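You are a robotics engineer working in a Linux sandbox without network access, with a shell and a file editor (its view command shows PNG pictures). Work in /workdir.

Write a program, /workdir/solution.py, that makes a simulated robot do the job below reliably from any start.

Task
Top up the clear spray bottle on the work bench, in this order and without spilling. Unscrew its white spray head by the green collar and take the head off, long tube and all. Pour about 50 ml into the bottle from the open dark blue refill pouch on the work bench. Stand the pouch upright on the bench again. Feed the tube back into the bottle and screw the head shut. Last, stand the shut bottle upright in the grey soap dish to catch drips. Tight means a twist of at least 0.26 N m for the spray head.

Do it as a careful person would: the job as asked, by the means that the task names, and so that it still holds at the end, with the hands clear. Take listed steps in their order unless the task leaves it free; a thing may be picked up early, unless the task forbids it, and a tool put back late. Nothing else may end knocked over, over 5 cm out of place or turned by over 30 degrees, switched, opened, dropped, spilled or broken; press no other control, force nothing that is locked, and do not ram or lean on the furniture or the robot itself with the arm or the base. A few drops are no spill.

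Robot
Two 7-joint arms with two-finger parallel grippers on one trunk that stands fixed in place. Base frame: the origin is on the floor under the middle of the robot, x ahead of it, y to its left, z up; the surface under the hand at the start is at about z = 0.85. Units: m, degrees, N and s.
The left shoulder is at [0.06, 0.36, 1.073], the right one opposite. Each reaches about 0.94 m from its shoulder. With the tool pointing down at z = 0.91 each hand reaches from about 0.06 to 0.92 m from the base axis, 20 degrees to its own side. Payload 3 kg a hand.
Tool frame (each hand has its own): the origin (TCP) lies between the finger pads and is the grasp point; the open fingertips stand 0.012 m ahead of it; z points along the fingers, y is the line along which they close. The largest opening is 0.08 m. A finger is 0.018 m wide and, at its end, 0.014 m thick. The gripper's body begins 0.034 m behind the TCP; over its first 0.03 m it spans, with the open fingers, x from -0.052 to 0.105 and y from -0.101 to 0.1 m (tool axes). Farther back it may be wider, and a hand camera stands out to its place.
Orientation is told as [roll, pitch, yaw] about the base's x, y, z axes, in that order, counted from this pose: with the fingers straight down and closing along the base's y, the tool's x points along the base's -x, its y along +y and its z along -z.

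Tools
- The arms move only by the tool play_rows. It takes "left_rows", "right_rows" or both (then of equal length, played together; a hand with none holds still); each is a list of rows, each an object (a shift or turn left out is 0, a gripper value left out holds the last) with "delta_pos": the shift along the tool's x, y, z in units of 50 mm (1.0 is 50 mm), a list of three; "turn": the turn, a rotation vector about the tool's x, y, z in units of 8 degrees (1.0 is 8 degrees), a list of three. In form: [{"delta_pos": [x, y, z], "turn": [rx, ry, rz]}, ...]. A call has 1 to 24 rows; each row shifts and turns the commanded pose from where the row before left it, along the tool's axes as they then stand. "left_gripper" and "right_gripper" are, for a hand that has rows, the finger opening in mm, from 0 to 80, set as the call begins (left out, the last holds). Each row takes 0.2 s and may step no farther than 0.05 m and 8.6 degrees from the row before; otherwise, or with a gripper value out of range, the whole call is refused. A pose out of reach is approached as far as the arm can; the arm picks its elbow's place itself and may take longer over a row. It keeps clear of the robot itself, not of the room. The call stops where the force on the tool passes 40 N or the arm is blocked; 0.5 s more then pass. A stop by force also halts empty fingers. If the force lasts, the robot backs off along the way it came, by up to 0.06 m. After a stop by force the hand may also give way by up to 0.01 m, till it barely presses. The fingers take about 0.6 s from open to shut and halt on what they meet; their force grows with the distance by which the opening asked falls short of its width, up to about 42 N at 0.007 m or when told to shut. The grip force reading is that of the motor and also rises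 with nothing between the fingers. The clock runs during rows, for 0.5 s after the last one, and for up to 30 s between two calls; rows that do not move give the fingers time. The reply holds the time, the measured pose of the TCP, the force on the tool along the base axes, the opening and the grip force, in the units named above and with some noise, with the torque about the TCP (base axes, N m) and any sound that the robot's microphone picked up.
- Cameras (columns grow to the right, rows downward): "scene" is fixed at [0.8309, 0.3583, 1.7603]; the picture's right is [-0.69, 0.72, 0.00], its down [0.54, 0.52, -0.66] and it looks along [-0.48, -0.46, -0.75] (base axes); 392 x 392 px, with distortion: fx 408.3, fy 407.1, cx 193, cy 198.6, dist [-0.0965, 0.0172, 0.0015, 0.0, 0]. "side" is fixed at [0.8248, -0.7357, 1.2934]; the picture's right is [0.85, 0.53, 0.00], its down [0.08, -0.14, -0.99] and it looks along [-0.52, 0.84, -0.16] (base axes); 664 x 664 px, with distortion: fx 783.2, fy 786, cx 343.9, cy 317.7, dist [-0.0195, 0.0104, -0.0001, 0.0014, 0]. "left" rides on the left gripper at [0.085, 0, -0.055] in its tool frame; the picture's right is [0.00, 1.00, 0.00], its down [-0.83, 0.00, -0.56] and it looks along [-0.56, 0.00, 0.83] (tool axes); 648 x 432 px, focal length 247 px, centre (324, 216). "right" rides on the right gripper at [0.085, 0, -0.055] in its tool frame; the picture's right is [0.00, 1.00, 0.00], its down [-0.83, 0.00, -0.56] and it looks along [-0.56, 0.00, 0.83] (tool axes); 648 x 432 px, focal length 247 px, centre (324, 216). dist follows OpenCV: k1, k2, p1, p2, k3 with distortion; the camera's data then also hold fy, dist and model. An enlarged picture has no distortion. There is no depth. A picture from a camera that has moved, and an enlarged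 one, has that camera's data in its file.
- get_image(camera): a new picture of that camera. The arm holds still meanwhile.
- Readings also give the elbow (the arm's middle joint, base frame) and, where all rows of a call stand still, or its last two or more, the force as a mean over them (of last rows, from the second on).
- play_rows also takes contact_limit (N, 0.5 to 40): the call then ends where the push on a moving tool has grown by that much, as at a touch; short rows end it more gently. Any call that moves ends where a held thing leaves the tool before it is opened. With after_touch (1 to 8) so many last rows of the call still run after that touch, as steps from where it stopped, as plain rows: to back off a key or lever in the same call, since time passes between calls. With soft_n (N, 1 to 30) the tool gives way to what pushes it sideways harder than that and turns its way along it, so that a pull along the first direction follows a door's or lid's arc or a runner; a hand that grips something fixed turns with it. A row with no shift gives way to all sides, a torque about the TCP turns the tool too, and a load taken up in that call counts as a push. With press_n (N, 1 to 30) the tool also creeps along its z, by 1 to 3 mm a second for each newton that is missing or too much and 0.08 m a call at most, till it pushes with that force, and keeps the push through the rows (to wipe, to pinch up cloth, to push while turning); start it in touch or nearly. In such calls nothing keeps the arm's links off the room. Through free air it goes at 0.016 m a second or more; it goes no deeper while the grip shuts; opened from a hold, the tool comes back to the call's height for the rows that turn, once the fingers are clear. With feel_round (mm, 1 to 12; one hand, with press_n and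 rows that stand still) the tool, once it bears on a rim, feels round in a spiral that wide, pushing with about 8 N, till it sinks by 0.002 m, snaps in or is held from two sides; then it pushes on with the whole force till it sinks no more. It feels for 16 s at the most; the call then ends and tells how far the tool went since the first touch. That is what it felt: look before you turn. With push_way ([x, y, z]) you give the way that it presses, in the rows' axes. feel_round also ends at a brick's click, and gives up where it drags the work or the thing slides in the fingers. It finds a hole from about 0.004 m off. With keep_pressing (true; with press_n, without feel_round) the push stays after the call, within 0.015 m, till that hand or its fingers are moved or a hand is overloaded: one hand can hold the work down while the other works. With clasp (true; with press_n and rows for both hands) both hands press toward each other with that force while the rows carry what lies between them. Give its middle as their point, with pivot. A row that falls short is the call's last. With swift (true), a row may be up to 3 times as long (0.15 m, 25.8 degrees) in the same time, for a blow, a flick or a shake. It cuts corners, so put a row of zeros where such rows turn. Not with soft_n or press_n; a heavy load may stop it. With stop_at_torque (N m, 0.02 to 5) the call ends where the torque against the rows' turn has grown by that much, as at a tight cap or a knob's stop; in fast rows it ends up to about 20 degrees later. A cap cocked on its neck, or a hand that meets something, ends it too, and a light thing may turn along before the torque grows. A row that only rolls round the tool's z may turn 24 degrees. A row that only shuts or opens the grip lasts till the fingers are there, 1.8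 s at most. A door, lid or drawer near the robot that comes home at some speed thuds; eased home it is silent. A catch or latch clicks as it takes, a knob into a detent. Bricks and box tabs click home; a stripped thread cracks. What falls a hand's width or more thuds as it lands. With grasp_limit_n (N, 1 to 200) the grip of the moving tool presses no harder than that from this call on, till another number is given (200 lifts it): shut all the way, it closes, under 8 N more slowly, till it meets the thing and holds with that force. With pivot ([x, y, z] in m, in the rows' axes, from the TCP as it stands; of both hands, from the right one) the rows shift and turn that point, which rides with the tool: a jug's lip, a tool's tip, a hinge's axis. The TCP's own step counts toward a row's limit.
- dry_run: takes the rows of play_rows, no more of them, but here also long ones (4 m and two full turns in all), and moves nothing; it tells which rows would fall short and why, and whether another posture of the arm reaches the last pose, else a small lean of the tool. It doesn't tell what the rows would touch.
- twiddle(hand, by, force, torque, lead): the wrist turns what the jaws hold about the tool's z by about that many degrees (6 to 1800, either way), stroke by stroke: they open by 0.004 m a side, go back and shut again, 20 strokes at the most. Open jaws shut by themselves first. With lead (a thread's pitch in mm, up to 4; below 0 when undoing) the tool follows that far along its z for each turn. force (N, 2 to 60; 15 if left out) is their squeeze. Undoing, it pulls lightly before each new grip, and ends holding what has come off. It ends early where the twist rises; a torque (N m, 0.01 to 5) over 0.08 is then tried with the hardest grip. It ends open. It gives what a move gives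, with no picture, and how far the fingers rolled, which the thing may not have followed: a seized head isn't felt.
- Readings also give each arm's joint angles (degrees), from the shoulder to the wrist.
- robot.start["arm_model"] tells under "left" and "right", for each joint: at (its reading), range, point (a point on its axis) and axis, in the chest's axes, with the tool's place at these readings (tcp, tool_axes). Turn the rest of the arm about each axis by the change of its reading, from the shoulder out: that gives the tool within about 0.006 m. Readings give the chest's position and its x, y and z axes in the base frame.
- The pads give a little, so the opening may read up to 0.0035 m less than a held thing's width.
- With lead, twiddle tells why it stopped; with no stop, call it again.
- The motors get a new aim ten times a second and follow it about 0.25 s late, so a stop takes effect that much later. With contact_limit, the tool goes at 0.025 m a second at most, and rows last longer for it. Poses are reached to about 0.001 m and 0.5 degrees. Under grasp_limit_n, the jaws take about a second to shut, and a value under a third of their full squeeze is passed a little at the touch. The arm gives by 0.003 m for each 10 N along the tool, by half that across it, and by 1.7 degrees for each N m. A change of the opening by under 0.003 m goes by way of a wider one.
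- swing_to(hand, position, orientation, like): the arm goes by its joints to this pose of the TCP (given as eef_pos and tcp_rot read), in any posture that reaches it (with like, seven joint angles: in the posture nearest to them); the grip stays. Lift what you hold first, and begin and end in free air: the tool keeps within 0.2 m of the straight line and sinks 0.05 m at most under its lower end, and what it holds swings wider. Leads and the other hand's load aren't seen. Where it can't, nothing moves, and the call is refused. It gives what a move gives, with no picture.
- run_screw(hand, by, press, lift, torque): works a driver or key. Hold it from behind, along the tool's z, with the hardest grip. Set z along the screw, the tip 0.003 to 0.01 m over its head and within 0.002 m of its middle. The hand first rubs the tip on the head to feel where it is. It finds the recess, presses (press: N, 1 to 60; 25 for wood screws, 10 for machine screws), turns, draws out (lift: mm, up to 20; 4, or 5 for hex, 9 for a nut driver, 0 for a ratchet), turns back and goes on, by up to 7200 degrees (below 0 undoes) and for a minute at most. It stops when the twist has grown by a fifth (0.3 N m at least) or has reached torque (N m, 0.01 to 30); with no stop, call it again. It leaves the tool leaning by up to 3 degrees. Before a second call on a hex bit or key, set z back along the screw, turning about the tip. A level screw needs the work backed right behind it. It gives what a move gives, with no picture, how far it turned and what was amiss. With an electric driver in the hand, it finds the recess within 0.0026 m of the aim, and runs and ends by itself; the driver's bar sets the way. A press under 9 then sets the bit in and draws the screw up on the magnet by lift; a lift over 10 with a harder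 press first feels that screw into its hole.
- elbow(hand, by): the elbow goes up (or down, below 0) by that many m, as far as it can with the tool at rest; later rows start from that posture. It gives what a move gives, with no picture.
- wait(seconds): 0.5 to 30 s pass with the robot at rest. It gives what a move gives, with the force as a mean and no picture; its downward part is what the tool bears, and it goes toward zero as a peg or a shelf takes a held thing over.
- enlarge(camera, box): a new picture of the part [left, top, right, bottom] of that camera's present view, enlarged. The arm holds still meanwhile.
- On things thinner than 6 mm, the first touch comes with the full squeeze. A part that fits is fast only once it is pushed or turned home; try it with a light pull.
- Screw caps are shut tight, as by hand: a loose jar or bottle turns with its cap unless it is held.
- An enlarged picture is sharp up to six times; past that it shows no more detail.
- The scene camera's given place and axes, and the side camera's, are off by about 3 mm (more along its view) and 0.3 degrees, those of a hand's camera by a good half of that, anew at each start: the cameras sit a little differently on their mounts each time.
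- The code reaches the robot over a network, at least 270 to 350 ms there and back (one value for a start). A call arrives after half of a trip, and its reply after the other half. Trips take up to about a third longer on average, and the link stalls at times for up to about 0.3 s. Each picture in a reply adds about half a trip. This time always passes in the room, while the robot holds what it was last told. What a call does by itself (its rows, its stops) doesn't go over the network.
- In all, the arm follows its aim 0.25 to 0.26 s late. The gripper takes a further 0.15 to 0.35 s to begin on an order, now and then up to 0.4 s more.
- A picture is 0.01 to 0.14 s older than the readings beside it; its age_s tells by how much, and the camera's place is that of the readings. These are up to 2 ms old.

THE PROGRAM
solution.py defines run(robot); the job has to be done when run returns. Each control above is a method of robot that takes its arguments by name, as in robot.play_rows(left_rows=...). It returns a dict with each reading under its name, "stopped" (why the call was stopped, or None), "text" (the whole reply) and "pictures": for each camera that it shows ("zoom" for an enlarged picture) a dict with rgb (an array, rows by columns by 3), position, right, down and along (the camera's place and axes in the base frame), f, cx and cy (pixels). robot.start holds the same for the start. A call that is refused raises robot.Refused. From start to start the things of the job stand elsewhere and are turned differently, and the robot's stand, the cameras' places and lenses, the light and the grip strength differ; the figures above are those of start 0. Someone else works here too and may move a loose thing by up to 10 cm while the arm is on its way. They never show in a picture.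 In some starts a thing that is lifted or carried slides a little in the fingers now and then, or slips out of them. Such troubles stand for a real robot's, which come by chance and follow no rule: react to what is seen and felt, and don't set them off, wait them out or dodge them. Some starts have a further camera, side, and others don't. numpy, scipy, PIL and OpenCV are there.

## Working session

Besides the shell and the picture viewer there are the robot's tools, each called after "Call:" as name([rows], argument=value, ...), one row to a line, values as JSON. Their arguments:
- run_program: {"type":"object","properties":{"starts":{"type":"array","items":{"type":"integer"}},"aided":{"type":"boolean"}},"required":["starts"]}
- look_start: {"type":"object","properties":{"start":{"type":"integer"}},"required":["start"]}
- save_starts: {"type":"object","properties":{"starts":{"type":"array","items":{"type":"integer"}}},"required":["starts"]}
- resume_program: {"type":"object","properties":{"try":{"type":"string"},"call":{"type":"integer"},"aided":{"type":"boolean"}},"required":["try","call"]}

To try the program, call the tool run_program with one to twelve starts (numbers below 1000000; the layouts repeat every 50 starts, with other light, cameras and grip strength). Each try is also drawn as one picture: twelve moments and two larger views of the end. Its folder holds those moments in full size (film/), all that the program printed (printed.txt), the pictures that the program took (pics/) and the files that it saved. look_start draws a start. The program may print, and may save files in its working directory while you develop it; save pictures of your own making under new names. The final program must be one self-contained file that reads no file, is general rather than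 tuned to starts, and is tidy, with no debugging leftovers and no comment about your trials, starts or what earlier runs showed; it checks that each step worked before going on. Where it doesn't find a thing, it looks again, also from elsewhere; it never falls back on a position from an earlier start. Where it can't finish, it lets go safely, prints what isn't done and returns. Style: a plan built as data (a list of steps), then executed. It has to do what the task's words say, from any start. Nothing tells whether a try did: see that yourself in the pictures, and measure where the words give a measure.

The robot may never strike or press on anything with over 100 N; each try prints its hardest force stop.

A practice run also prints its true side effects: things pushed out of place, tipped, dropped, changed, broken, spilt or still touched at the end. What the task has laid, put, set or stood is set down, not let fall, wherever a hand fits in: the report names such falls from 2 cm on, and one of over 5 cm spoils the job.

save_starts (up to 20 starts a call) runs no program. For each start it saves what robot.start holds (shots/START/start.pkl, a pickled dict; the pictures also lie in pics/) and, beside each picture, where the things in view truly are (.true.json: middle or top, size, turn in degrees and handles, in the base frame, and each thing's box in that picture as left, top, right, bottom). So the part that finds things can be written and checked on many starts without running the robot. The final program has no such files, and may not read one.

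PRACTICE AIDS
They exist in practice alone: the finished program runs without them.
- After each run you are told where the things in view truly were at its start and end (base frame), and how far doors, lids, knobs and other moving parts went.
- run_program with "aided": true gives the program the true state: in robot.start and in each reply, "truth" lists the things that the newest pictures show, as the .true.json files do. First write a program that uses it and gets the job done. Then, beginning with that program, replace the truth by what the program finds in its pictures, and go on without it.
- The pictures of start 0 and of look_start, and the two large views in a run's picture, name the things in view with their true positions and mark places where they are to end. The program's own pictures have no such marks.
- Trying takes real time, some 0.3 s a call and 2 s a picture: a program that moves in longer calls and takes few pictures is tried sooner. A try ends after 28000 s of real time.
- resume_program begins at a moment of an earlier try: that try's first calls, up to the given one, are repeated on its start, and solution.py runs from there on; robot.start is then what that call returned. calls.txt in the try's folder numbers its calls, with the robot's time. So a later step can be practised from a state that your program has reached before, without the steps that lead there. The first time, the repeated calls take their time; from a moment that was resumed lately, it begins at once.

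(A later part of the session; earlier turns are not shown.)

View /workdir/tmp/m.png

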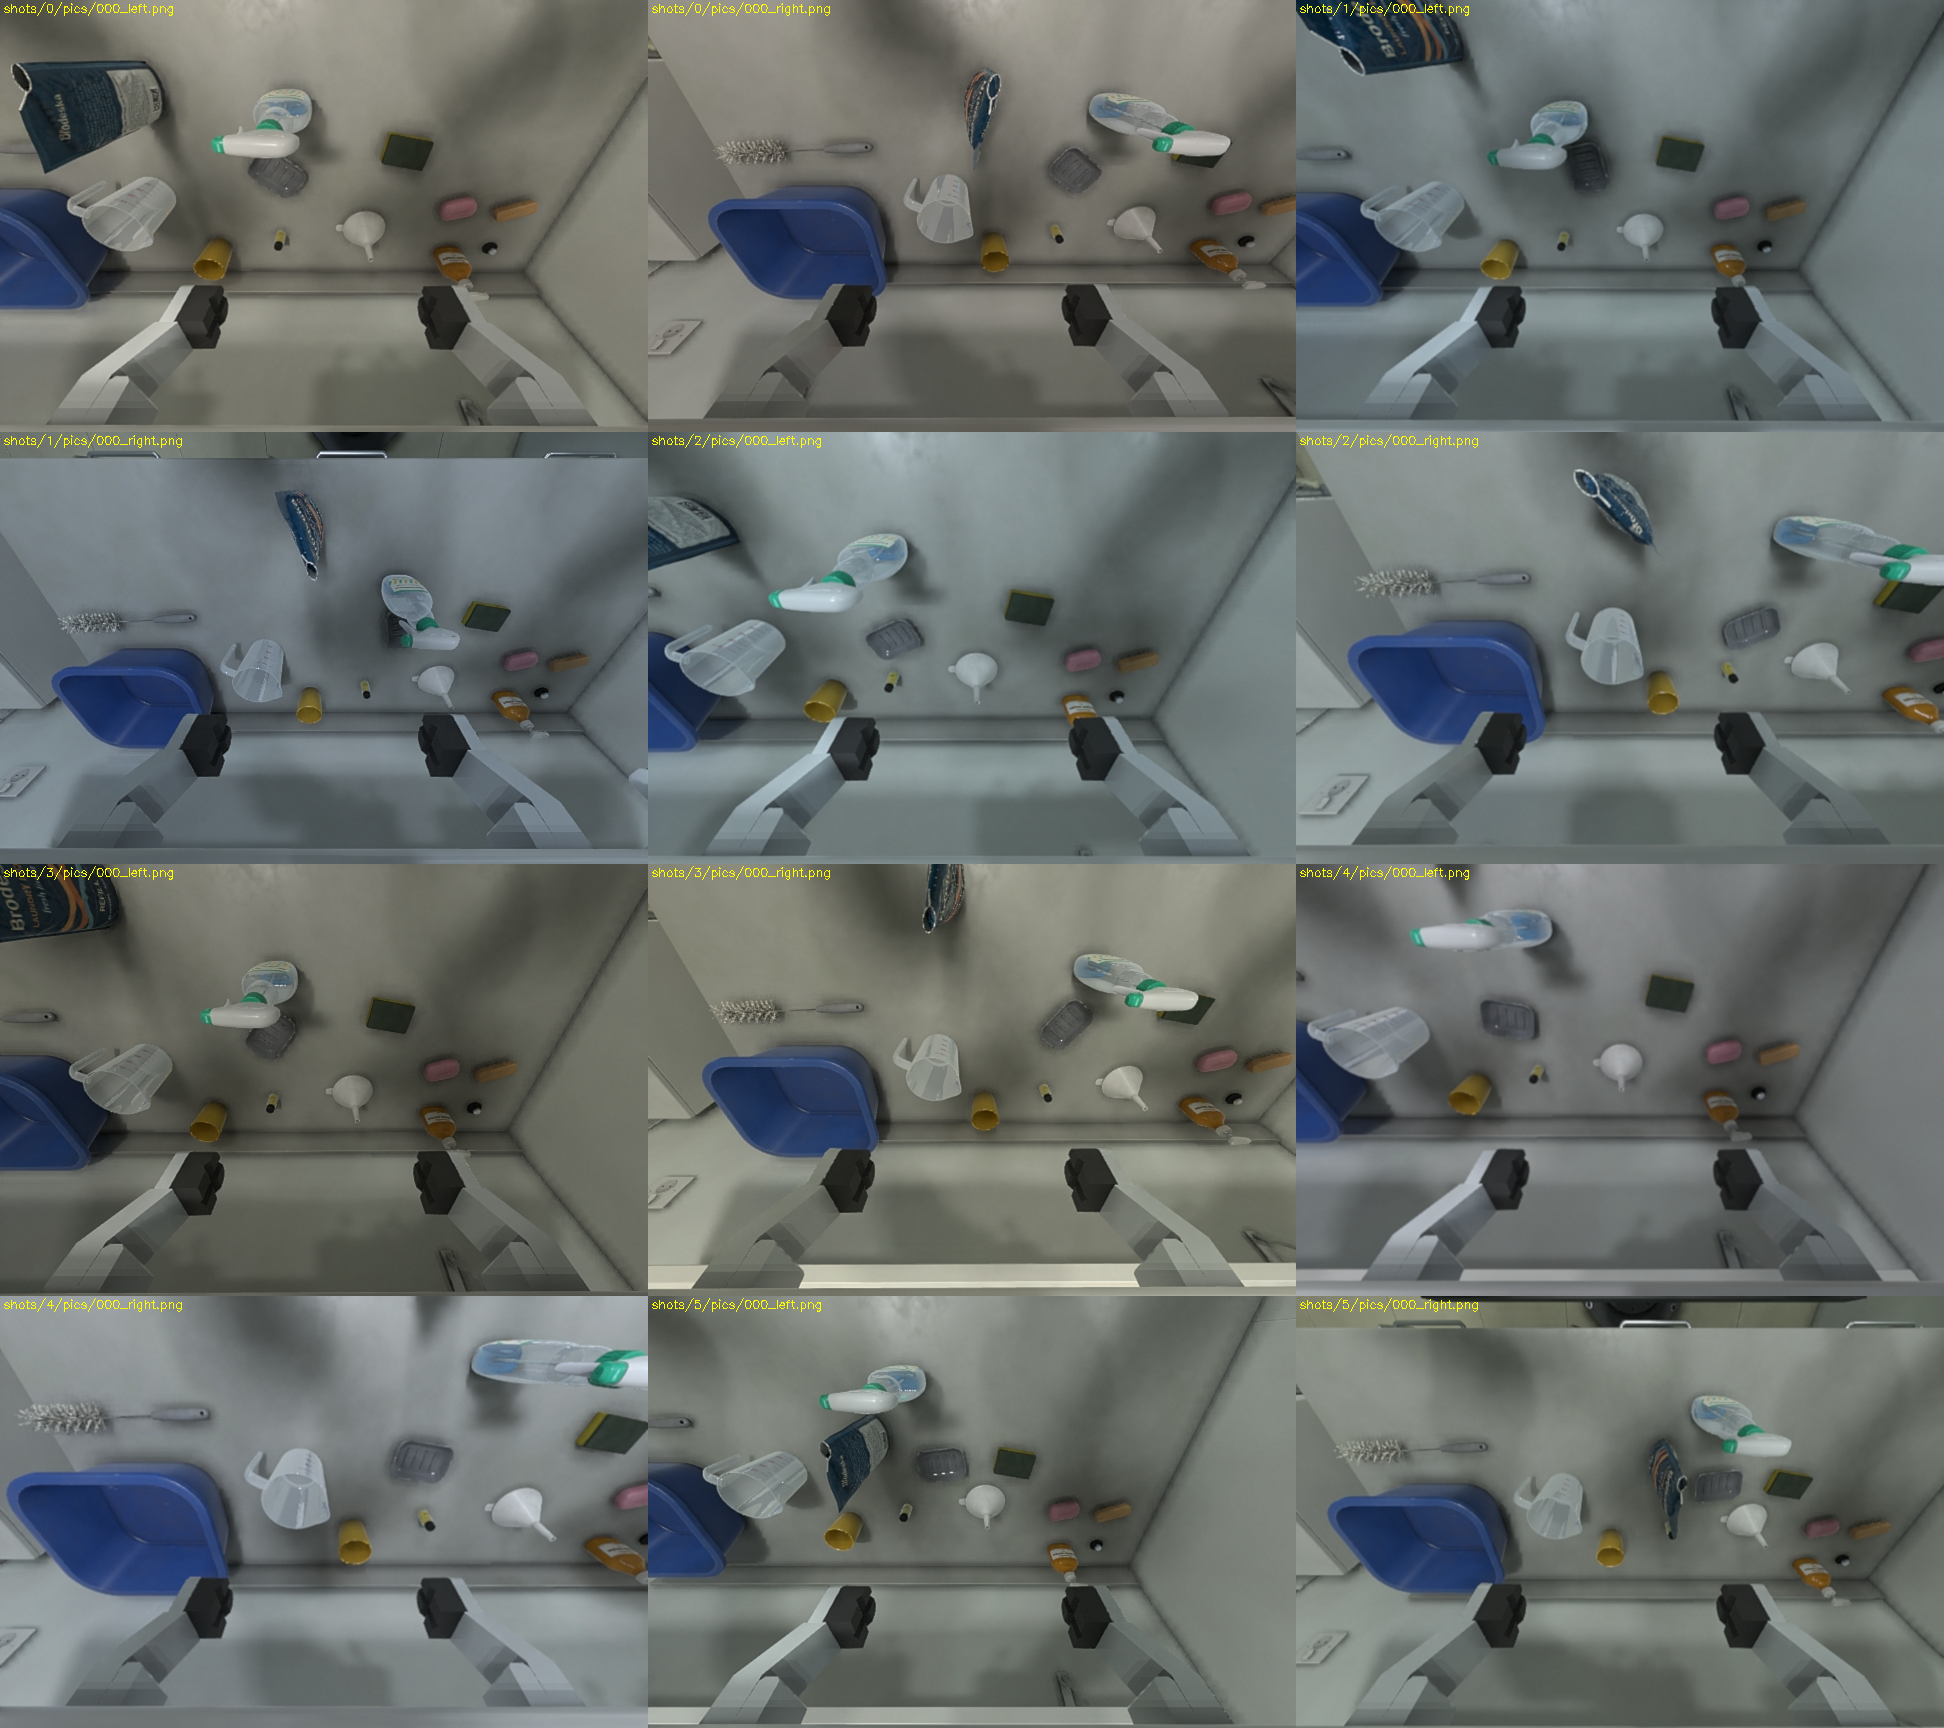

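View /workdir/tmp/m2.png

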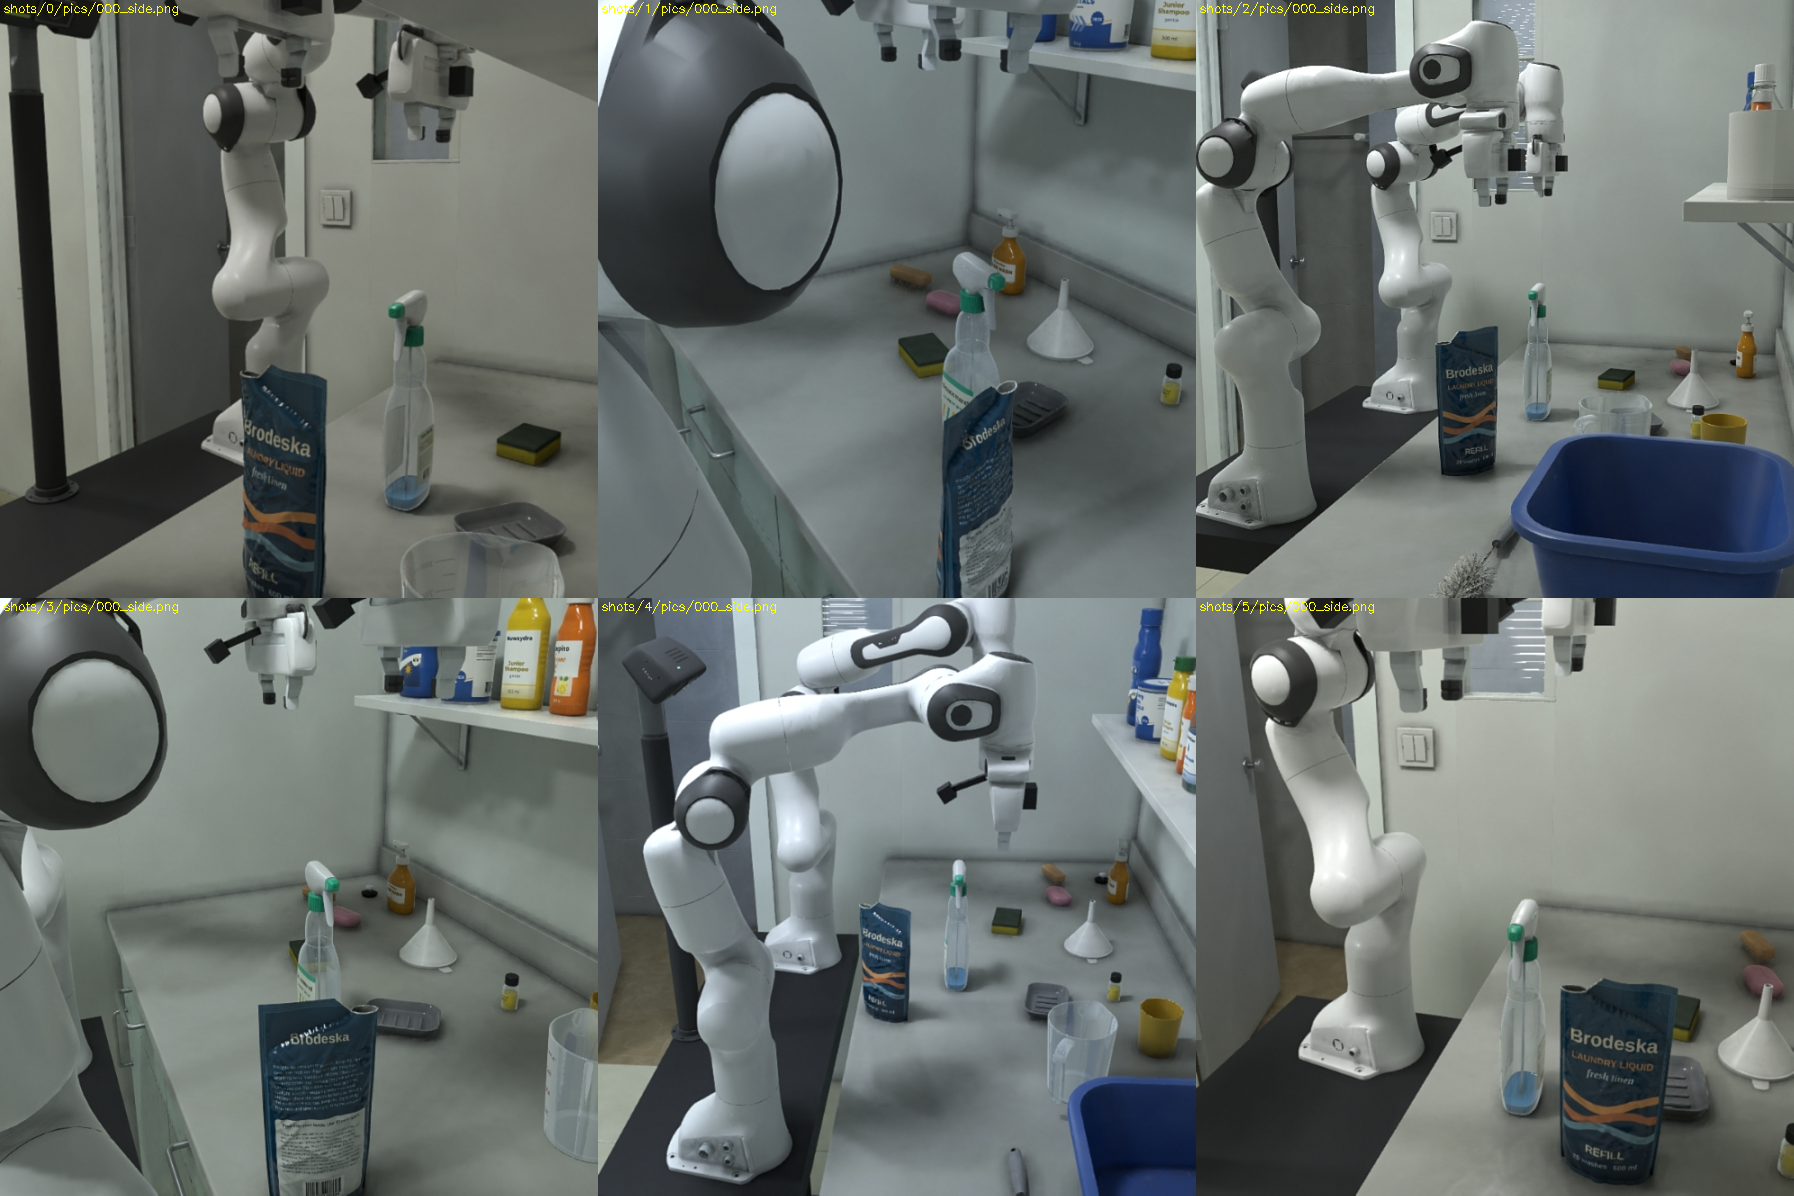

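View /workdir/tmp/m3.png

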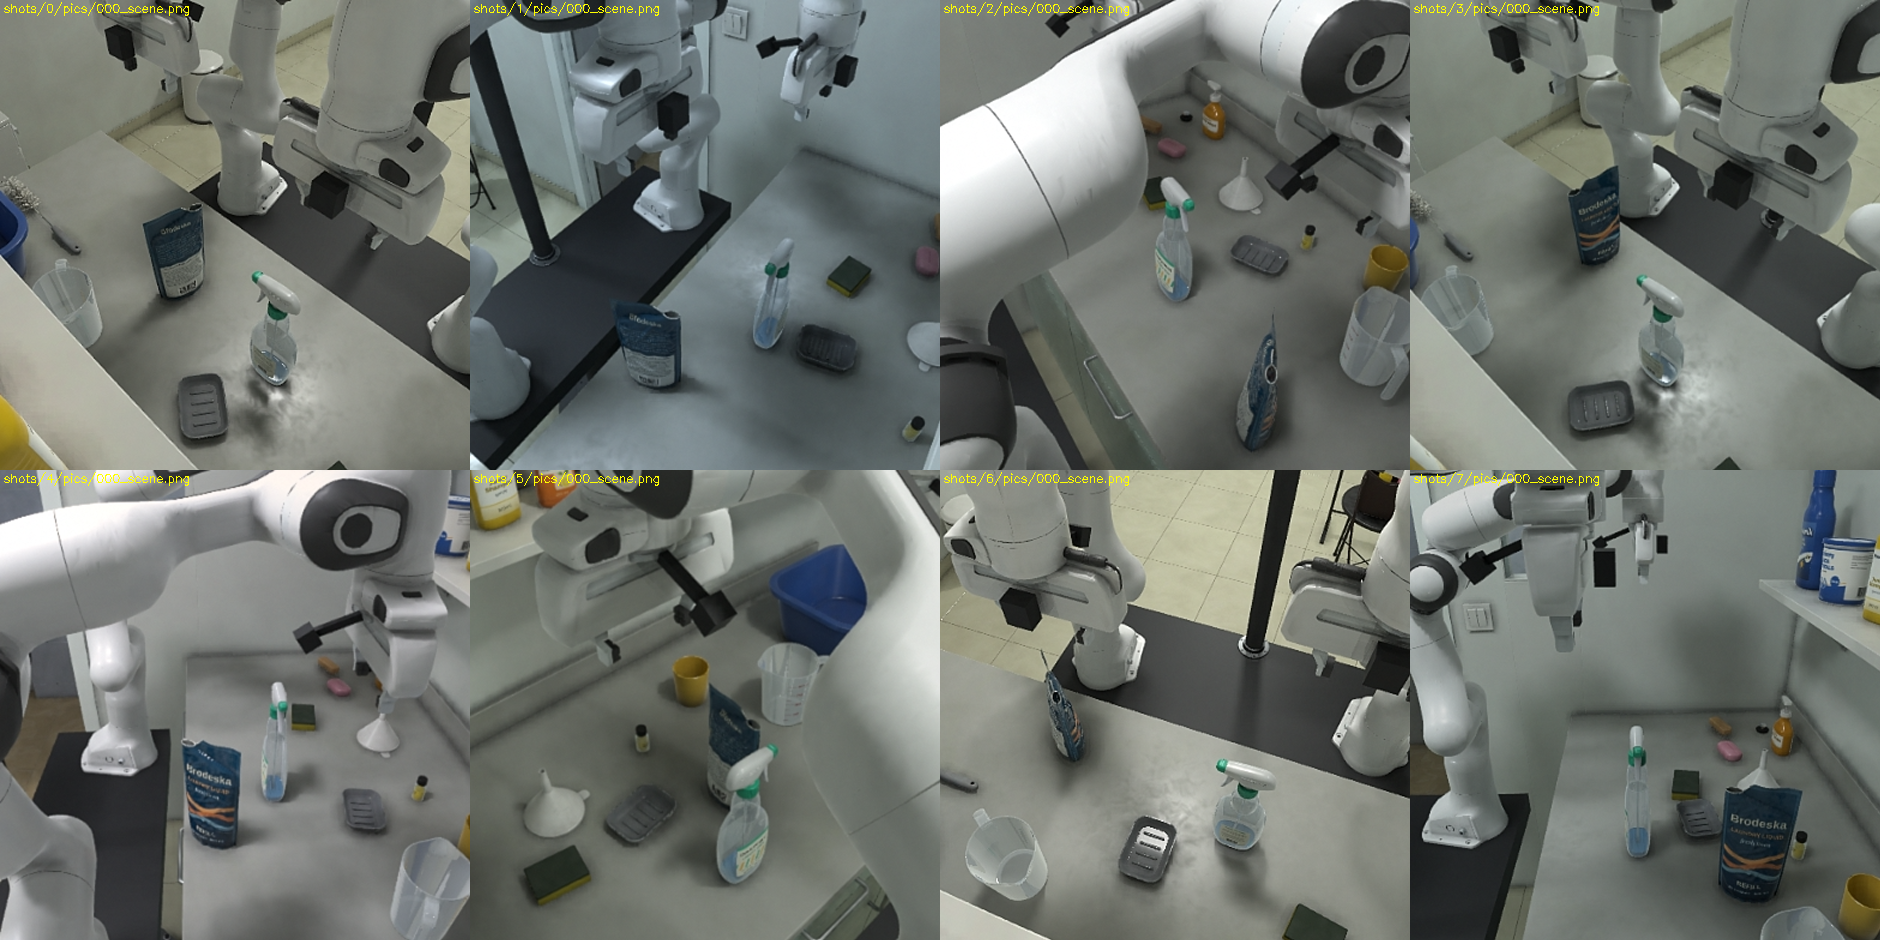

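Call:
save_starts(starts=[20,21,22,23,24,25,26,27,28,29,30,31,32,33,34,35,36,37,38,39])

```text
shots/20: start.pkl, pics/000_scene.true.json, pics/000_right.true.json, pics/000_left.true.json, pics/000_side.true.json
shots/21: start.pkl, pics/000_scene.true.json, pics/000_right.true.json, pics/000_left.true.json, pics/000_side.true.json
shots/22: start.pkl, pics/000_scene.true.json, pics/000_right.true.json, pics/000_left.true.json, pics/000_side.true.json
shots/23: start.pkl, pics/000_scene.true.json, pics/000_right.true.json, pics/000_left.true.json, pics/000_side.true.json
shots/24: start.pkl, pics/000_scene.true.json, pics/000_right.true.json, pics/000_left.true.json, pics/000_side.true.json
shots/25: start.pkl, pics/000_scene.true.json, pics/000_right.true.json, pics/000_left.true.json, pics/000_side.true.json
shots/26: start.pkl, pics/000_scene.true.json, pics/000_right.true.json, pics/000_left.true.json, pics/000_side.true.json
shots/27: start.pkl, pics/000_scene.true.json, pics/000_right.true.json, pics/000_left.true.json, pics/000_side.true.json
shots/28: start.pkl, pics/000_scene.true.json, pics/000_right.true.json, pics/000_left.true.json, pics/000_side.true.json
shots/29: start.pkl, pics/000_scene.true.json, pics/000_right.true.json, pics/000_left.true.json, pics/000_side.true.json
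shots/30: start.pkl, pics/000_scene.true.json, pics/000_right.true.json, pics/000_left.true.json, pics/000_side.true.json
shots/31: start.pkl, pics/000_scene.true.json, pics/000_right.true.json, pics/000_left.true.json, pics/000_side.true.json
shots/32: start.pkl, pics/000_scene.true.json, pics/000_right.true.json, pics/000_left.true.json, pics/000_side.true.json
shots/33: start.pkl, pics/000_scene.true.json, pics/000_right.true.json, pics/000_left.true.json, pics/000_side.true.json
shots/34: start.pkl, pics/000_scene.true.json, pics/000_right.true.json, pics/000_left.true.json, pics/000_side.true.json
shots/35: start.pkl, pics/000_scene.true.json, pics/000_right.true.json, pics/000_left.true.json, pics/000_side.true.json
shots/36: start.pkl, pics/000_scene.true.json, pics/000_right.true.json, pics/000_left.true.json, pics/000_side.true.json
shots/37: start.pkl, pics/000_scene.true.json, pics/000_right.true.json, pics/000_left.true.json, pics/000_side.true.json
shots/38: start.pkl, pics/000_scene.true.json, pics/000_right.true.json, pics/000_left.true.json, pics/000_side.true.json
shots/39: start.pkl, pics/000_scene.true.json, pics/000_right.true.json, pics/000_left.true.json, pics/000_side.true.json
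```

```bash
cd /workdir; cat > dev/summ.py <<'E'
import json,glob,sys,pickle,os
def truth(s):
    T={}
    for f in glob.glob(f'shots/{s}/pics/*.true.json'):
        for t in json.load(open(f))['things']: T[t['name']]=t
    return T
if __name__=='__main__':
  for s in sorted(int(x) for x in os.listdir('shots')):
    T=truth(s)
    d=pickle.load(open(f'shots/{s}/start.pkl','rb'))
    g=lambda n:(T[n].get('centre',T[n].get('top'))[:2],T[n]['yaw']) if n in T else None
    print(s,'side' in d['pictures'],'B',g('spray bottle'),'H',T['spray head']['yaw'],'P',g('open refill pouch'),'D',g('soap dish'),T['bench top']['top'],d['pictures']['scene']['position'].round(2))
E
python3 dev/summ.py
```

```text
0 True B ([0.462, 0.1], -90.0) H -90.0 P ([0.446, -0.179], 166.0) D ([0.612, 0.061], 53.0) [0.585, -0.02, 0.85] [0.83 0.36 1.76]
1 True B ([0.523, 0.05], -90.0) H -90.0 P ([0.376, -0.17], 22.0) D ([0.646, 0.082], 12.0) [0.635, -0.07, 0.85] [ 0.74 -0.53  1.77]
2 True B ([0.48, 0.004], -90.0) H -90.0 P ([0.434, -0.334], -132.0) D ([0.694, -0.021], 116.0) [0.635, -0.07, 0.85] [ 0.08 -0.63  1.7 ]
3 True B ([0.469, 0.1], -90.0) H -90.0 P ([0.331, -0.214], -12.0) D ([0.605, 0.069], -37.0) [0.585, -0.02, 0.85] [0.82 0.38 1.77]
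4 True B ([0.43, 0.063], -90.0) H -90.0 P ([0.283, -0.067], 148.0) D ([0.621, -0.029], -99.0) [0.585, -0.02, 0.85] [ 0.27 -0.75  1.62]
5 True B ([0.366, 0.15], -90.0) H -90.0 P ([0.493, 0.053], 178.0) D ([0.564, 0.212], -82.0) [0.585, 0.03, 0.85] [0.01 0.56 1.74]
6 True B ([0.43, 0.11], -90.0) H -90.0 P ([0.349, -0.292], 41.0) D ([0.518, -0.037], 1.0) [0.585, -0.07, 0.85] [0.81 0.12 1.83]
7 True B ([0.48, 0.153], -90.0) H -90.0 P ([0.689, 0.02], 163.0) D ([0.623, 0.217], 97.0) [0.635, -0.02, 0.85] [ 0.46 -0.56  1.54]
8 True B ([0.482, 0.1], -90.0) H -90.0 P ([0.481, -0.248], 60.0) D ([0.633, 0.219], -146.0) [0.685, -0.02, 0.85] [0.08 0.35 1.84]
9 True B ([0.409, 0.15], -90.0) H -90.0 P ([0.345, -0.146], 81.0) D ([0.51, 0.009], 86.0) [0.635, 0.03, 0.85] [ 0.82 -0.28  1.77]
10 True B ([0.469, 0.05], -90.0) H -90.0 P ([0.453, -0.098], 37.0) D ([0.705, -0.073], 5.0) [0.585, -0.07, 0.85] [ 0.78 -0.45  1.83]
11 True B ([0.48, 0.073], -90.0) H -90.0 P ([0.441, -0.079], -149.0) D ([0.478, 0.276], -3.0) [0.635, 0.03, 0.85] [0.88 0.37 1.75]
12 True B ([0.368, 0.1], -90.0) H -90.0 P ([0.41, -0.22], -94.0) D ([0.437, -0.025], -8.0) [0.585, -0.02, 0.85] [ 0.78 -0.63  1.54]
13 True B ([0.43, 0.086], -90.0) H -90.0 P ([0.358, -0.127], -78.0) D ([0.597, 0.266], -109.0) [0.585, 0.03, 0.85] [ 0.79 -0.43  1.72]
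14 True B ([0.48, 0.057], -90.0) H -90.0 P ([0.466, -0.166], -57.0) D ([0.702, -0.075], 48.0) [0.635, -0.02, 0.85] [0.72 0.59 1.67]
15 True B ([0.48, 0.139], -90.0) H -90.0 P ([0.508, -0.179], -46.0) D ([0.655, 0.105], -13.0) [0.635, -0.02, 0.85] [0.9  0.47 1.69]
16 True B ([0.626, -0.05], -90.0) H -90.0 P ([0.578, -0.176], 163.0) D ([0.669, 0.145], -8.0) [0.835, -0.17, 0.85] [ 0.09 -0.87  1.75]
17 True B ([0.478, 0.1], -90.0) H -90.0 P ([0.43, -0.086], -141.0) D ([0.702, 0.074], -1.0) [0.585, -0.02, 0.85] [ 0.53 -0.62  1.68]
18 True B ([0.43, 0.061], -90.0) H -90.0 P ([0.364, -0.114], 14.0) D ([0.844, 0.099], 176.0) [0.585, -0.02, 0.85] [ 0.56 -0.81  1.59]
19 True B ([0.48, 0.159], -90.0) H -90.0 P ([0.515, -0.19], 39.0) D ([0.72, 0.158], 79.0) [0.635, -0.02, 0.85] [ 0.9  -0.49  1.74]
20 True B ([0.486, 0.1], -90.0) H -90.0 P ([0.6, -0.08], 63.0) D ([0.695, 0.1], 168.0) [0.585, -0.02, 0.85] [ 0.11 -0.55  1.55]
21 True B ([0.411, 0.05], -90.0) H -90.0 P ([0.349, -0.122], -66.0) D ([0.529, 0.142], 128.0) [0.635, -0.07, 0.85] [0.89 0.18 1.75]
22 True B ([0.491, 0.05], -90.0) H -90.0 P ([0.368, -0.102], -58.0) D ([0.651, -0.033], -19.0) [0.585, -0.07, 0.85] [0.83 0.38 1.78]
23 True B ([0.63, 0.145], -90.0) H -90.0 P ([0.609, -0.297], -91.0) D ([0.722, 0.058], -95.0) [0.785, 0.08, 0.85] [ 1.01 -0.41  1.8 ]
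24 True B ([0.371, 0.1], -90.0) H -90.0 P ([0.308, -0.294], 47.0) D ([0.58, 0.011], -26.0) [0.585, -0.02, 0.85] [ 0.8  -0.71  1.56]
25 True B ([0.359, 0.05], -90.0) H -90.0 P ([0.521, -0.036], -55.0) D ([0.377, 0.211], -41.0) [0.585, -0.07, 0.85] [0.8  0.21 1.81]
26 True B ([0.48, 0.098], -90.0) H -90.0 P ([0.376, -0.353], -174.0) D ([0.514, 0.239], -142.0) [0.635, 0.03, 0.85] [-0.08  0.66  2.08]
27 True B ([0.48, 0.13], -90.0) H -90.0 P ([0.503, -0.058], 95.0) D ([0.713, 0.021], -2.0) [0.635, -0.02, 0.85] [-0.16  0.73  1.86]
28 True B ([0.43, 0.04], -90.0) H -90.0 P ([0.365, -0.119], 141.0) D ([0.568, 0.041], 54.0) [0.585, -0.02, 0.85] [0.84 0.31 1.76]
29 True B ([0.48, 0.019], -90.0) H -90.0 P ([0.431, -0.205], -49.0) D ([0.656, -0.088], 124.0) [0.635, -0.02, 0.85] [0.87 0.45 1.63]
30 True B ([0.436, 0.05], -90.0) H -90.0 P ([0.417, -0.322], 80.0) D ([0.662, 0.011], 171.0) [0.635, -0.07, 0.85] [ 0.87 -1.05  1.81]
31 True B ([0.399, 0.15], -90.0) H -90.0 P ([0.397, -0.079], -2.0) D ([0.626, 0.157], 100.0) [0.585, 0.03, 0.85] [0.82 0.46 1.8 ]
32 True B ([0.43, 0.009], -90.0) H -90.0 P ([0.467, -0.201], 51.0) D ([0.556, 0.214], 68.0) [0.585, -0.02, 0.85] [0.09 0.66 1.61]
33 True B ([0.48, 0.025], -90.0) H -90.0 P ([0.415, -0.126], 101.0) D ([0.72, 0.03], -74.0) [0.635, -0.02, 0.85] [0.9  0.54 1.68]
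34 True B ([0.43, 0.159], -90.0) H -90.0 P ([0.465, -0.258], 2.0) D ([0.641, 0.149], -177.0) [0.585, -0.02, 0.85] [0.8  0.32 1.84]
35 True B ([0.371, 0.05], -90.0) H -90.0 P ([0.303, -0.145], 29.0) D ([0.567, -0.028], 153.0) [0.585, -0.07, 0.85] [ 0.79 -0.41  1.77]
36 True B ([0.43, 0.094], -90.0) H -90.0 P ([0.294, -0.131], 37.0) D ([0.536, 0.039], 89.0) [0.585, -0.07, 0.85] [0.83 0.19 1.79]
37 True B ([0.36, 0.1], -90.0) H -90.0 P ([0.531, 0.011], 41.0) D ([0.437, 0.359], -36.0) [0.585, -0.02, 0.85] [ 0.62 -0.49  1.55]
38 True B ([0.43, 0.148], -90.0) H -90.0 P ([0.488, -0.044], 167.0) D ([0.554, 0.169], 3.0) [0.585, -0.02, 0.85] [0.78 0.55 1.7 ]
39 True B ([0.43, -0.042], -90.0) H -90.0 P ([0.27, -0.221], -35.0) D ([0.625, -0.122], 18.0) [0.585, -0.07, 0.85] [0.8  0.29 1.8 ]
```

```bash
cd /workdir; cat > dev/lib.py <<'E'
import time, pickle
import cv2
import numpy as np
from scipy.spatial.transform import Rotation as Rot

R0 = np.diag([-1.0, 1.0, -1.0])
UP = np.array([0, 0, 1.0])
def unit(v): v=np.asarray(v,float); return v/np.linalg.norm(v)
def rot(axis,deg): return Rot.from_rotvec(unit(axis)*np.radians(deg)).as_matrix()
def from_rpy(rpy): return Rot.from_euler('xyz',rpy,degrees=True).as_matrix()@R0
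def to_rpy(R):
    import warnings
    with warnings.catch_warnings():
        warnings.simplefilter('ignore')
        return Rot.from_matrix(R@R0).as_euler('xyz',degrees=True)
def hd(az): return np.array([np.cos(np.radians(az)),np.sin(np.radians(az)),0])
def side_frame(az,dip=0.0,cam_up=True):
    z=hd(az)*np.cos(np.radians(dip))-UP*np.sin(np.radians(dip))
    y=hd(az-90) if cam_up else hd(az+90)
    return np.column_stack([np.cross(y,z),y,z])

class Kin:
    def __init__(s,m,chest):
        s.at=np.array(m['at']); s.lo,s.hi=np.array(m['range']).T
        s.pt=np.array(m['point'])+chest; s.ax=np.array([unit(a) for a in m['axis']])
        s.tcp=np.array(m['tcp'])+chest; s.R=Rot.from_matrix(np.array(m['tool_axes']).T).as_matrix()
        s.K=[np.array([[0,-a[2],a[1]],[a[2],0,-a[0]],[-a[1],a[0],0]]) for a in s.ax]
    def fk(s,q):
        R=np.eye(3); t=np.zeros(3); P=[];A=[]
        for i,d in enumerate(np.radians(q-s.at)):
            P.append(R@s.pt[i]+t);A.append(R@s.ax[i])
            K=s.K[i]; r=np.eye(3)+np.sin(d)*K+(1-np.cos(d))*K@K
            t=t+R@(s.pt[i]-r@s.pt[i]); R=R@r
        return R@s.tcp+t,R@s.R,np.array(P),np.array(A)
    def ik(s,p,R,q,it=60,m=3):
        q=np.array(q,float)
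        for _ in range(it):
            p0,R_,P,A=s.fk(q)
            e=np.r_[p-p0,0.3*Rot.from_matrix(R@R_.T).as_rotvec()]
            if np.linalg.norm(e)<3e-4: return q,True
            J=np.vstack([np.cross(A,p0-P).T,0.3*A.T])
            dq=np.degrees(J.T@np.linalg.solve(J@J.T+1e-4*np.eye(6),e))
            q=np.clip(q+dq*min(1,20/np.abs(dq).max()),s.lo+m,s.hi-m)
        return q,False

class Bot:
    def __init__(s,robot):
        s.r=robot; s.last=robot.start
        s.cmd={h:s.pose(h) for h in('left','right')}
    def pose(s,h): return np.array(s.last[h+'_eef_pos']),from_rpy(s.last[h+'_tcp_rot'])
    def q(s,h): return np.array(s.last[h+'_joint angles'])
    def call(s,name,**k):
        r=getattr(s.r,name)(**k)
        if 'left_eef_pos' in r: s.last=r
        return r
    def rows(s,h,way,step=0.03,turn=6):
        p,R=s.cmd[h]; out=[]
        for p1,R1 in way:
            rv=Rot.from_matrix(R.T@R1).as_rotvec()
            n=max(1,int(np.ceil(max(np.linalg.norm(p1-p)/step,np.degrees(np.linalg.norm(rv))/turn)-1e-6)))
            dp=(p1-p)/n; dR=Rot.from_rotvec(rv/n).as_matrix()
            for i in range(n):
                row={'delta_pos':(R.T@dp/0.05).tolist(),'turn':(np.degrees(rv/n)/8).tolist()}
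                p=p+dp;R=R@dR; out.append((row,(p,R)))
        return out
    def path(s,h,way,step=0.03,turn=6,grip=None,**k):
        rows=s.rows(h,way,step,turn)
        if grip is not None: k[h+'_gripper']=grip
        for i in range(0,len(rows),24):
            c=rows[i:i+24]
            r=s.call('play_rows',**{h+'_rows':[x[0] for x in c]},**k)
            s.cmd[h]=c[-1][1]
            if r['stopped']:
                print('STOP',r['stopped']); s.cmd[h]=s.pose(h); break
        return r
    def move(s,h,p,R=None,**k): return s.path(h,[(np.array(p,float),s.cmd[h][1] if R is None else R)],**k)
    def grip(s,h,w,n=5,**k):
        return s.call('play_rows',**{h+'_rows':[{}]*n,h+'_gripper':w},**k)
    def swing(s,h,p,R,like=None):
        k={} if like is None else {'like':[float(x) for x in like]}
        r=s.call('swing_to',hand=h,position=[float(x) for x in p],orientation=to_rpy(R).tolist(),**k)
        s.cmd[h]=s.pose(h); return r
    def show(s,h,tag=''):
        L=s.last; p,R=s.pose(h); pc,Rc=s.cmd[h]
        print(f"{tag} t={L['time']} {h} p={L[h+'_eef_pos']} err={np.round((p-pc)*1000,1)} {np.degrees(Rot.from_matrix(R@Rc.T).as_rotvec()).round(1)} F={L[h+'_wrist_force']} T={L[h+'_torque']} w={L[h+'_width']} g={L[h+'_grip_force']} q={s.q(h).round(0).tolist()} el={L[h+'_elbow']}")
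def things(r): return {t['name']:t for t in (r['truth']['things'] if isinstance(r['truth'],dict) else r['truth'])}
def project(c,P):
    d=np.asarray(P)-c['position']; z=d@c['along']; x=d@c['right']/z; y=d@c['down']/z
    if 'dist' in c:
        k1,k2,p1,p2,k3=c['dist']; r=x*x+y*y; g=1+k1*r+k2*r*r+k3*r**3
        x,y=x*g+2*p1*x*y+p2*(r+2*x*x),y*g+p1*(r+2*y*y)+2*p2*x*y
    return np.stack([c['cx']+c['f']*x,c['cy']+c.get('fy',c['f'])*y],-1)
def zoom(b,cam,P,half):
    c=b.r.start['pictures'].get(cam) if cam in('scene','side') else None
    if c is None:
        if cam in ('left','right'):
            p,R=b.pose(cam); c=dict(position=p+R@[0.085,0,-0.055],right=R[:,1],down=R@[-0.828,0,-0.561],along=R@[-0.561,0,0.828],f=247.3,cx=324,cy=216,rgb=np.zeros((432,648,3)))
        else: c=b.call('get_image',camera=cam)['pictures'][cam]
    u=project(c,P); r=half*c['f']/((P-c['position'])@c['along']); H,W=c['rgb'].shape[:2]
    box=[int(max(0,u[0]-r)),int(max(0,u[1]-r)),int(min(W,u[0]+r)),int(min(H,u[1]+r))]
    try: return b.call('enlarge',camera=cam,box=box)
    except b.r.Refused as e: print('zoom refused',box,e)
E
cat > dev/mk.sh <<'E'
#!/bin/bash
cat /workdir/dev/lib.py - > /workdir/solution.py
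E
chmod +x dev/mk.sh
cat > dev/reach.py <<'E'
import sys; sys.path.insert(0,'dev')
from lib import *
d=pickle.load(open('shots/0/start.pkl','rb'))
K={h:Kin(d['arm_model'][h],np.array(d['chest position'])) for h in('left','right')}
rng=np.random.default_rng(0)
def best(h,p,R,n=40):
    k=K[h];out=[]
    for i in range(n):
        q,ok=k.ik(p,R,rng.uniform(k.lo*0.7,k.hi*0.7))
        if ok:
            P=k.fk(q)[2]
            out.append((min(np.minimum(q-k.lo,k.hi-q).min(),25)+100*min(P[3][2]-1.2,0.1)-0.02*abs(q[0]),q,P[3],P[5]))
    return max(out,key=lambda x:x[0]) if out else None
if __name__=='__main__':
  np.set_printoptions(suppress=True,linewidth=200)
  for h,z,azs in(('left',1.08,range(-180,91,30)),('right',0.95,range(-60,181,30))):
    for cu in(True,False):
        for az in azs:
            b=best(h,np.array([0.462,0.1,z]),side_frame(az,0,cu))
            print(h,cu,az,None if b is None else (round(b[0]),b[1].round(0),b[2].round(2)))
E
python3 dev/reach.py
```

```text
left True -180 (31, array([ 19.,  40.,   1.,  78.,  37., 146.,  33.]), array([0.31, 0.27, 1.26]))
left True -150 (35, array([ -5.,  27.,  18., 103.,  51., 121.,  43.]), array([0.27, 0.35, 1.32]))
left True -120 (35, array([  1.,  10.,   6., 127.,  72., 105.,  41.]), array([0.2 , 0.35, 1.37]))
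left True -90 (35, array([  7.,  -6.,   2., 148.,  97.,  85.,  38.]), array([0.11, 0.35, 1.4 ]))
left True -60 (25, array([ 59., -24., -38., 158., 131.,  50.,  19.]), array([0.07, 0.45, 1.39]))
left True -30 None
left True 0 (30, array([ -21.,  -42.,   66.,  154., -120.,   34.,  -11.]), array([-0.09,  0.22,  1.33]))
left True 30 (35, array([  6.,  -5.,  51., 144., -89.,  85., -39.]), array([0.07, 0.29, 1.39]))
left True 60 (35, array([ -0.,  28.,  66., 121., -82., 130., -36.]), array([0.24, 0.29, 1.34]))
left True 90 (34, array([ 35.,  31.,  23.,  97., -56., 137., -34.]), array([0.23, 0.2 , 1.31]))
left False -180 (31, array([   8.,   41.,   16.,   79.,   33.,  143., -141.]), array([0.32, 0.3 , 1.26]))
left False -150 (35, array([   0.,   26.,   13.,  103.,   52.,  123., -138.]), array([0.27, 0.34, 1.32]))
left False -120 (35, array([   5.,   10.,    2.,  127.,   72.,  106., -139.]), array([0.2 , 0.35, 1.37]))
left False -90 (35, array([ -18.,   -7.,   27.,  148.,   98.,   88., -141.]), array([0.1 , 0.34, 1.4 ]))
left False -60 (25, array([  46.,  -21.,  -25.,  159.,  132.,   54., -158.]), array([0.05, 0.42, 1.39]))
left False -30 None
left False 0 (16, array([   4.,  -24.,   43.,  157., -122.,   52., -203.]), array([-0.02,  0.31,  1.39]))
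left False 30 (0, array([-34., -72.,  84., 149., -38.,  30., 116.]), array([-0.14,  0.13,  1.18]))
left False 60 (11, array([-47., -72.,  92., 129., -19.,  67., 104.]), array([-0.08,  0.08,  1.17]))
left False 90 (13, array([   5.,   51.,   66.,   93.,  -71.,  158., -200.]), array([0.32, 0.26, 1.25]))
right True -60 (22, array([ 55.,  57.,  21.,  73., -77., 128., -41.]), array([ 0.21, -0.09,  1.18]))
right True -30 (31, array([ 62.,  37.,   9., 106., -86.,  99., -37.]), array([ 0.17, -0.13,  1.28]))
right True 0 (34, array([  27.,   31.,   40.,  128., -123.,   93.,  -33.]), array([ 0.23, -0.21,  1.31]))
right True 30 (23, array([  84.,   20.,  -27.,  136., -149.,   63.,   -5.]), array([ 0.12, -0.19,  1.34]))
right True 60 (18, array([-16.,  33.,  58., 136., 156.,  57., -16.]), array([ 0.28, -0.35,  1.31]))
right True 90 (35, array([  2.,  27.,  33., 129., 115.,  64.,  18.]), array([ 0.26, -0.31,  1.32]))
right True 120 (34, array([ 20.,  34.,  10., 112.,  86.,  87.,  35.]), array([ 0.28, -0.26,  1.29]))
right True 150 (26, array([ 20.,  50.,  12.,  84.,  61., 107.,  45.]), array([ 0.33, -0.24,  1.22]))
right True 180 None
right False -60 (-6, array([-68., -89., 104.,  79.,  -3.,  93., 104.]), array([ 0.02, -0.04,  1.06]))
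right False -30 (-5, array([-49., -89., 103., 112.,  -7.,  50., 106.]), array([-0.09, -0.07,  1.06]))
right False 0 (-4, array([ -47.,  -74.,  102.,  127.,  -69.,   21., -206.]), array([-0.09, -0.08,  1.14]))
right False 30 (29, array([ -59.,  -41.,  117.,  133., -143.,   49., -165.]), array([ 0.  , -0.12,  1.29]))
right False 60 (18, array([ -17.,   34.,   59.,  136.,  156.,   56., -197.]), array([ 0.28, -0.35,  1.31]))
right False 90 (35, array([  -6.,   30.,   43.,  129.,  113.,   60., -164.]), array([ 0.28, -0.33,  1.32]))
right False 120 (34, array([  24.,   33.,    5.,  112.,   87.,   88., -145.]), array([ 0.28, -0.25,  1.29]))
right False 150 (26, array([  22.,   50.,    9.,   84.,   63.,  108., -136.]), array([ 0.33, -0.24,  1.22]))
right False 180 None
```

```bash
cd /workdir; dev/mk.sh <<'E'
def run(robot):
    b=Bot(robot); T=things(robot.start)
    for t in T.values(): print(t)
    B=np.array(T['spray bottle']['centre']); P=np.array(T['open refill pouch']['centre'])
    C=np.array([B[0],B[1],1.08])
    R=side_frame(-180,0)
    r=b.swing('left',C-hd(-180)*0.13+UP*0.15,R,like=[19,40,1,78,37,146,33]); print(r['text']); print(r.keys())
    r=b.move('left',C-hd(-180)*0.13-UP*0.075,R); b.show('left'); print(r['text'],r.keys(),r['pictures'].keys())
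    r=zoom(b,'left',C+UP*0.01,0.07); print(r['text'],{k:(v if k!='rgb' else v.shape) for k,v in r['pictures']['zoom'].items()},r.keys())
    zoom(b,'left',C-UP*0.12,0.13)
    R=side_frame(-90,0)
    b.path('left',[(C-hd(a)*0.13-UP*0.075,side_frame(a,0)) for a in range(-174,-89,6)]); b.show('left')
    zoom(b,'left',C+UP*0.01,0.07)
    zoom(b,'left',C-UP*0.12,0.13)
    yaw=T['open refill pouch']['yaw']
    S=P+hd(yaw)*0.05; S[2]=1.09
    b.move('right',S+[0,0,0.06],R0); zoom(b,'right',S,0.05)
    b.move('right',S+[0,-0.1,0.2],R0)
    R=side_frame(yaw-90,0)
    Q=P-hd(yaw-90)*0.12
    try:
        b.swing('right',np.r_[Q[:2],1.25],R,like=[-16,10,-20,136,110,57,16]); b.show('right')
        b.move('right',np.r_[Q[:2],1.0],R); b.show('right')
        zoom(b,'right',np.r_[P[:2],1.07],0.08)
        zoom(b,'right',np.r_[P[:2],0.97],0.14)
    except robot.Refused as e: print(e)
    for s in (1,1,1,5,5,5,20,20,20):
        r=b.call('wait',seconds=s); print(s,r['right_wrist_force'],r['right_torque'],r['left_wrist_force'],r['left_torque'])
    print(r['text'])
E
```

```text
(no output)
```

Call:
run_program(starts=[0], aided=true)

```text
start 0: the program crashed; ended at 0 s after 1 calls; force stops 0; side effects: none; picture: runs/003_start0/film.png
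truly, at the start (base frame, m): spray bottle middle [0.462, 0.1, 0.969], turned -90.0 degrees; open refill pouch middle [0.446, -0.179, 0.975], turned 166.0 degrees; bench top top [0.585, -0.02, 0.85], turned -90.0 degrees; soap dish middle [0.612, 0.061, 0.862], turned 53.0 degrees; spray head middle [0.462, 0.1, 0.999], turned -90.0 degrees; spray nozzle middle [0.462, 0.052, 1.12], turned to 90.0 degrees (shut 0.0, open 90.0); trigger middle [0.462, 0.067, 1.088], turned to -0.0 degrees (shut 0.0, open 19.0); junior shampoo bottle middle [0.87, 0.17, 1.439], turned -80.0 degrees; shower gel bottle middle [0.87, 0.06, 1.43], turned -98.0 degrees
truly, at the end (base frame, m): spray bottle middle [0.462, 0.1, 0.969], turned -90.0 degrees; open refill pouch middle [0.446, -0.179, 0.975], turned 166.0 degrees; bench top top [0.585, -0.02, 0.85], turned -90.0 degrees; soap dish middle [0.612, 0.061, 0.862], turned 53.0 degrees; spray head middle [0.462, 0.1, 0.999], turned -90.0 degrees; spray nozzle middle [0.462, 0.052, 1.12], turned to 90.0 degrees (shut 0.0, open 90.0); trigger middle [0.462, 0.067, 1.088], turned to -0.0 degrees (shut 0.0, open 19.0); junior shampoo bottle middle [0.87, 0.17, 1.439], turned -80.0 degrees; shower gel bottle middle [0.87, 0.06, 1.43], turned -98.0 degrees
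truly, parts that move: spray nozzle turns from 0 (shut) to 90 (open) degrees: 90 at the start, 90 to 90 on the way, 90 at the end; trigger turns from 0 (shut) to 19 (open) degrees: -0 at the start, -0 to -0 on the way, -0 at the end
{'name': 'spray bottle', 'centre': [0.462, 0.1, 0.969], 'size': [0.095, 0.053, 0.238], 'yaw': -90.0, 'tilt': 0, 'foot_top_z': [0.85, 1.088]}
{'name': 'open refill pouch', 'centre': [0.446, -0.179, 0.975], 'size': [0.126, 0.056, 0.251], 'yaw': 166.0, 'tilt': 0, 'foot_top_z': [0.85, 1.101]}
{'name': 'bench top', 'top': [0.585, -0.02, 0.85], 'size': [1.54, 0.69], 'yaw': -90.0}
{'name': 'soap dish', 'centre': [0.612, 0.061, 0.862], 'size': [0.125, 0.09, 0.024], 'yaw': 53.0, 'tilt': 0, 'foot_top_z': [0.85, 0.874]}
{'name': 'spray head', 'centre': [0.462, 0.1, 0.999], 'size': [0.081, 0.034, 0.275], 'yaw': -90.0, 'tilt': 0, 'foot_top_z': [0.862, 1.137]}
{'name': 'spray nozzle', 'centre': [0.462, 0.052, 1.12], 'handles': [[0.462, 0.051, 1.12]], 'moves': 'turns', 'axis': [0.0, -1.0, 0.0], 'pivot': [0.462, 0.059, 1.12], 'now': 90.0, 'shut_open': [0.0, 90.0]}
{'name': 'trigger', 'centre': [0.462, 0.067, 1.088], 'handles': [[0.462, 0.06, 1.072]], 'moves': 'turns', 'axis': [1.0, 0.0, 0.0], 'pivot': [0.462, 0.07, 1.112], 'now': -0.0, 'shut_open': [0.0, 19.0]}
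{'name': 'junior shampoo bottle', 'centre': [0.87, 0.17, 1.439], 'size': [0.076, 0.044, 0.195], 'yaw': -80.0, 'tilt': 0, 'foot_top_z': [1.342, 1.537]}
{'name': 'shower gel bottle', 'centre': [0.87, 0.06, 1.43], 'size': [0.068, 0.042, 0.175], 'yaw': -98.0, 'tilt': 0, 'foot_top_z': [1.342, 1.517]}
Traceback (most recent call last):
  File "solution.py", line 109, in run
    r=b.swing('left',C-hd(-180)*0.13+UP*0.15,R,like=[19,40,1,78,37,146,33]); print(r['text']); print(r.keys())
  File "solution.py", line 81, in swing
    r=s.call('swing_to',hand=h,position=[float(x) for x in p],orientation=to_rpy(R).tolist(),**k)
  File "solution.py", line 53, in call
    r=getattr(s.r,name)(**k)
Refused: it found no way there; nothing moved
```

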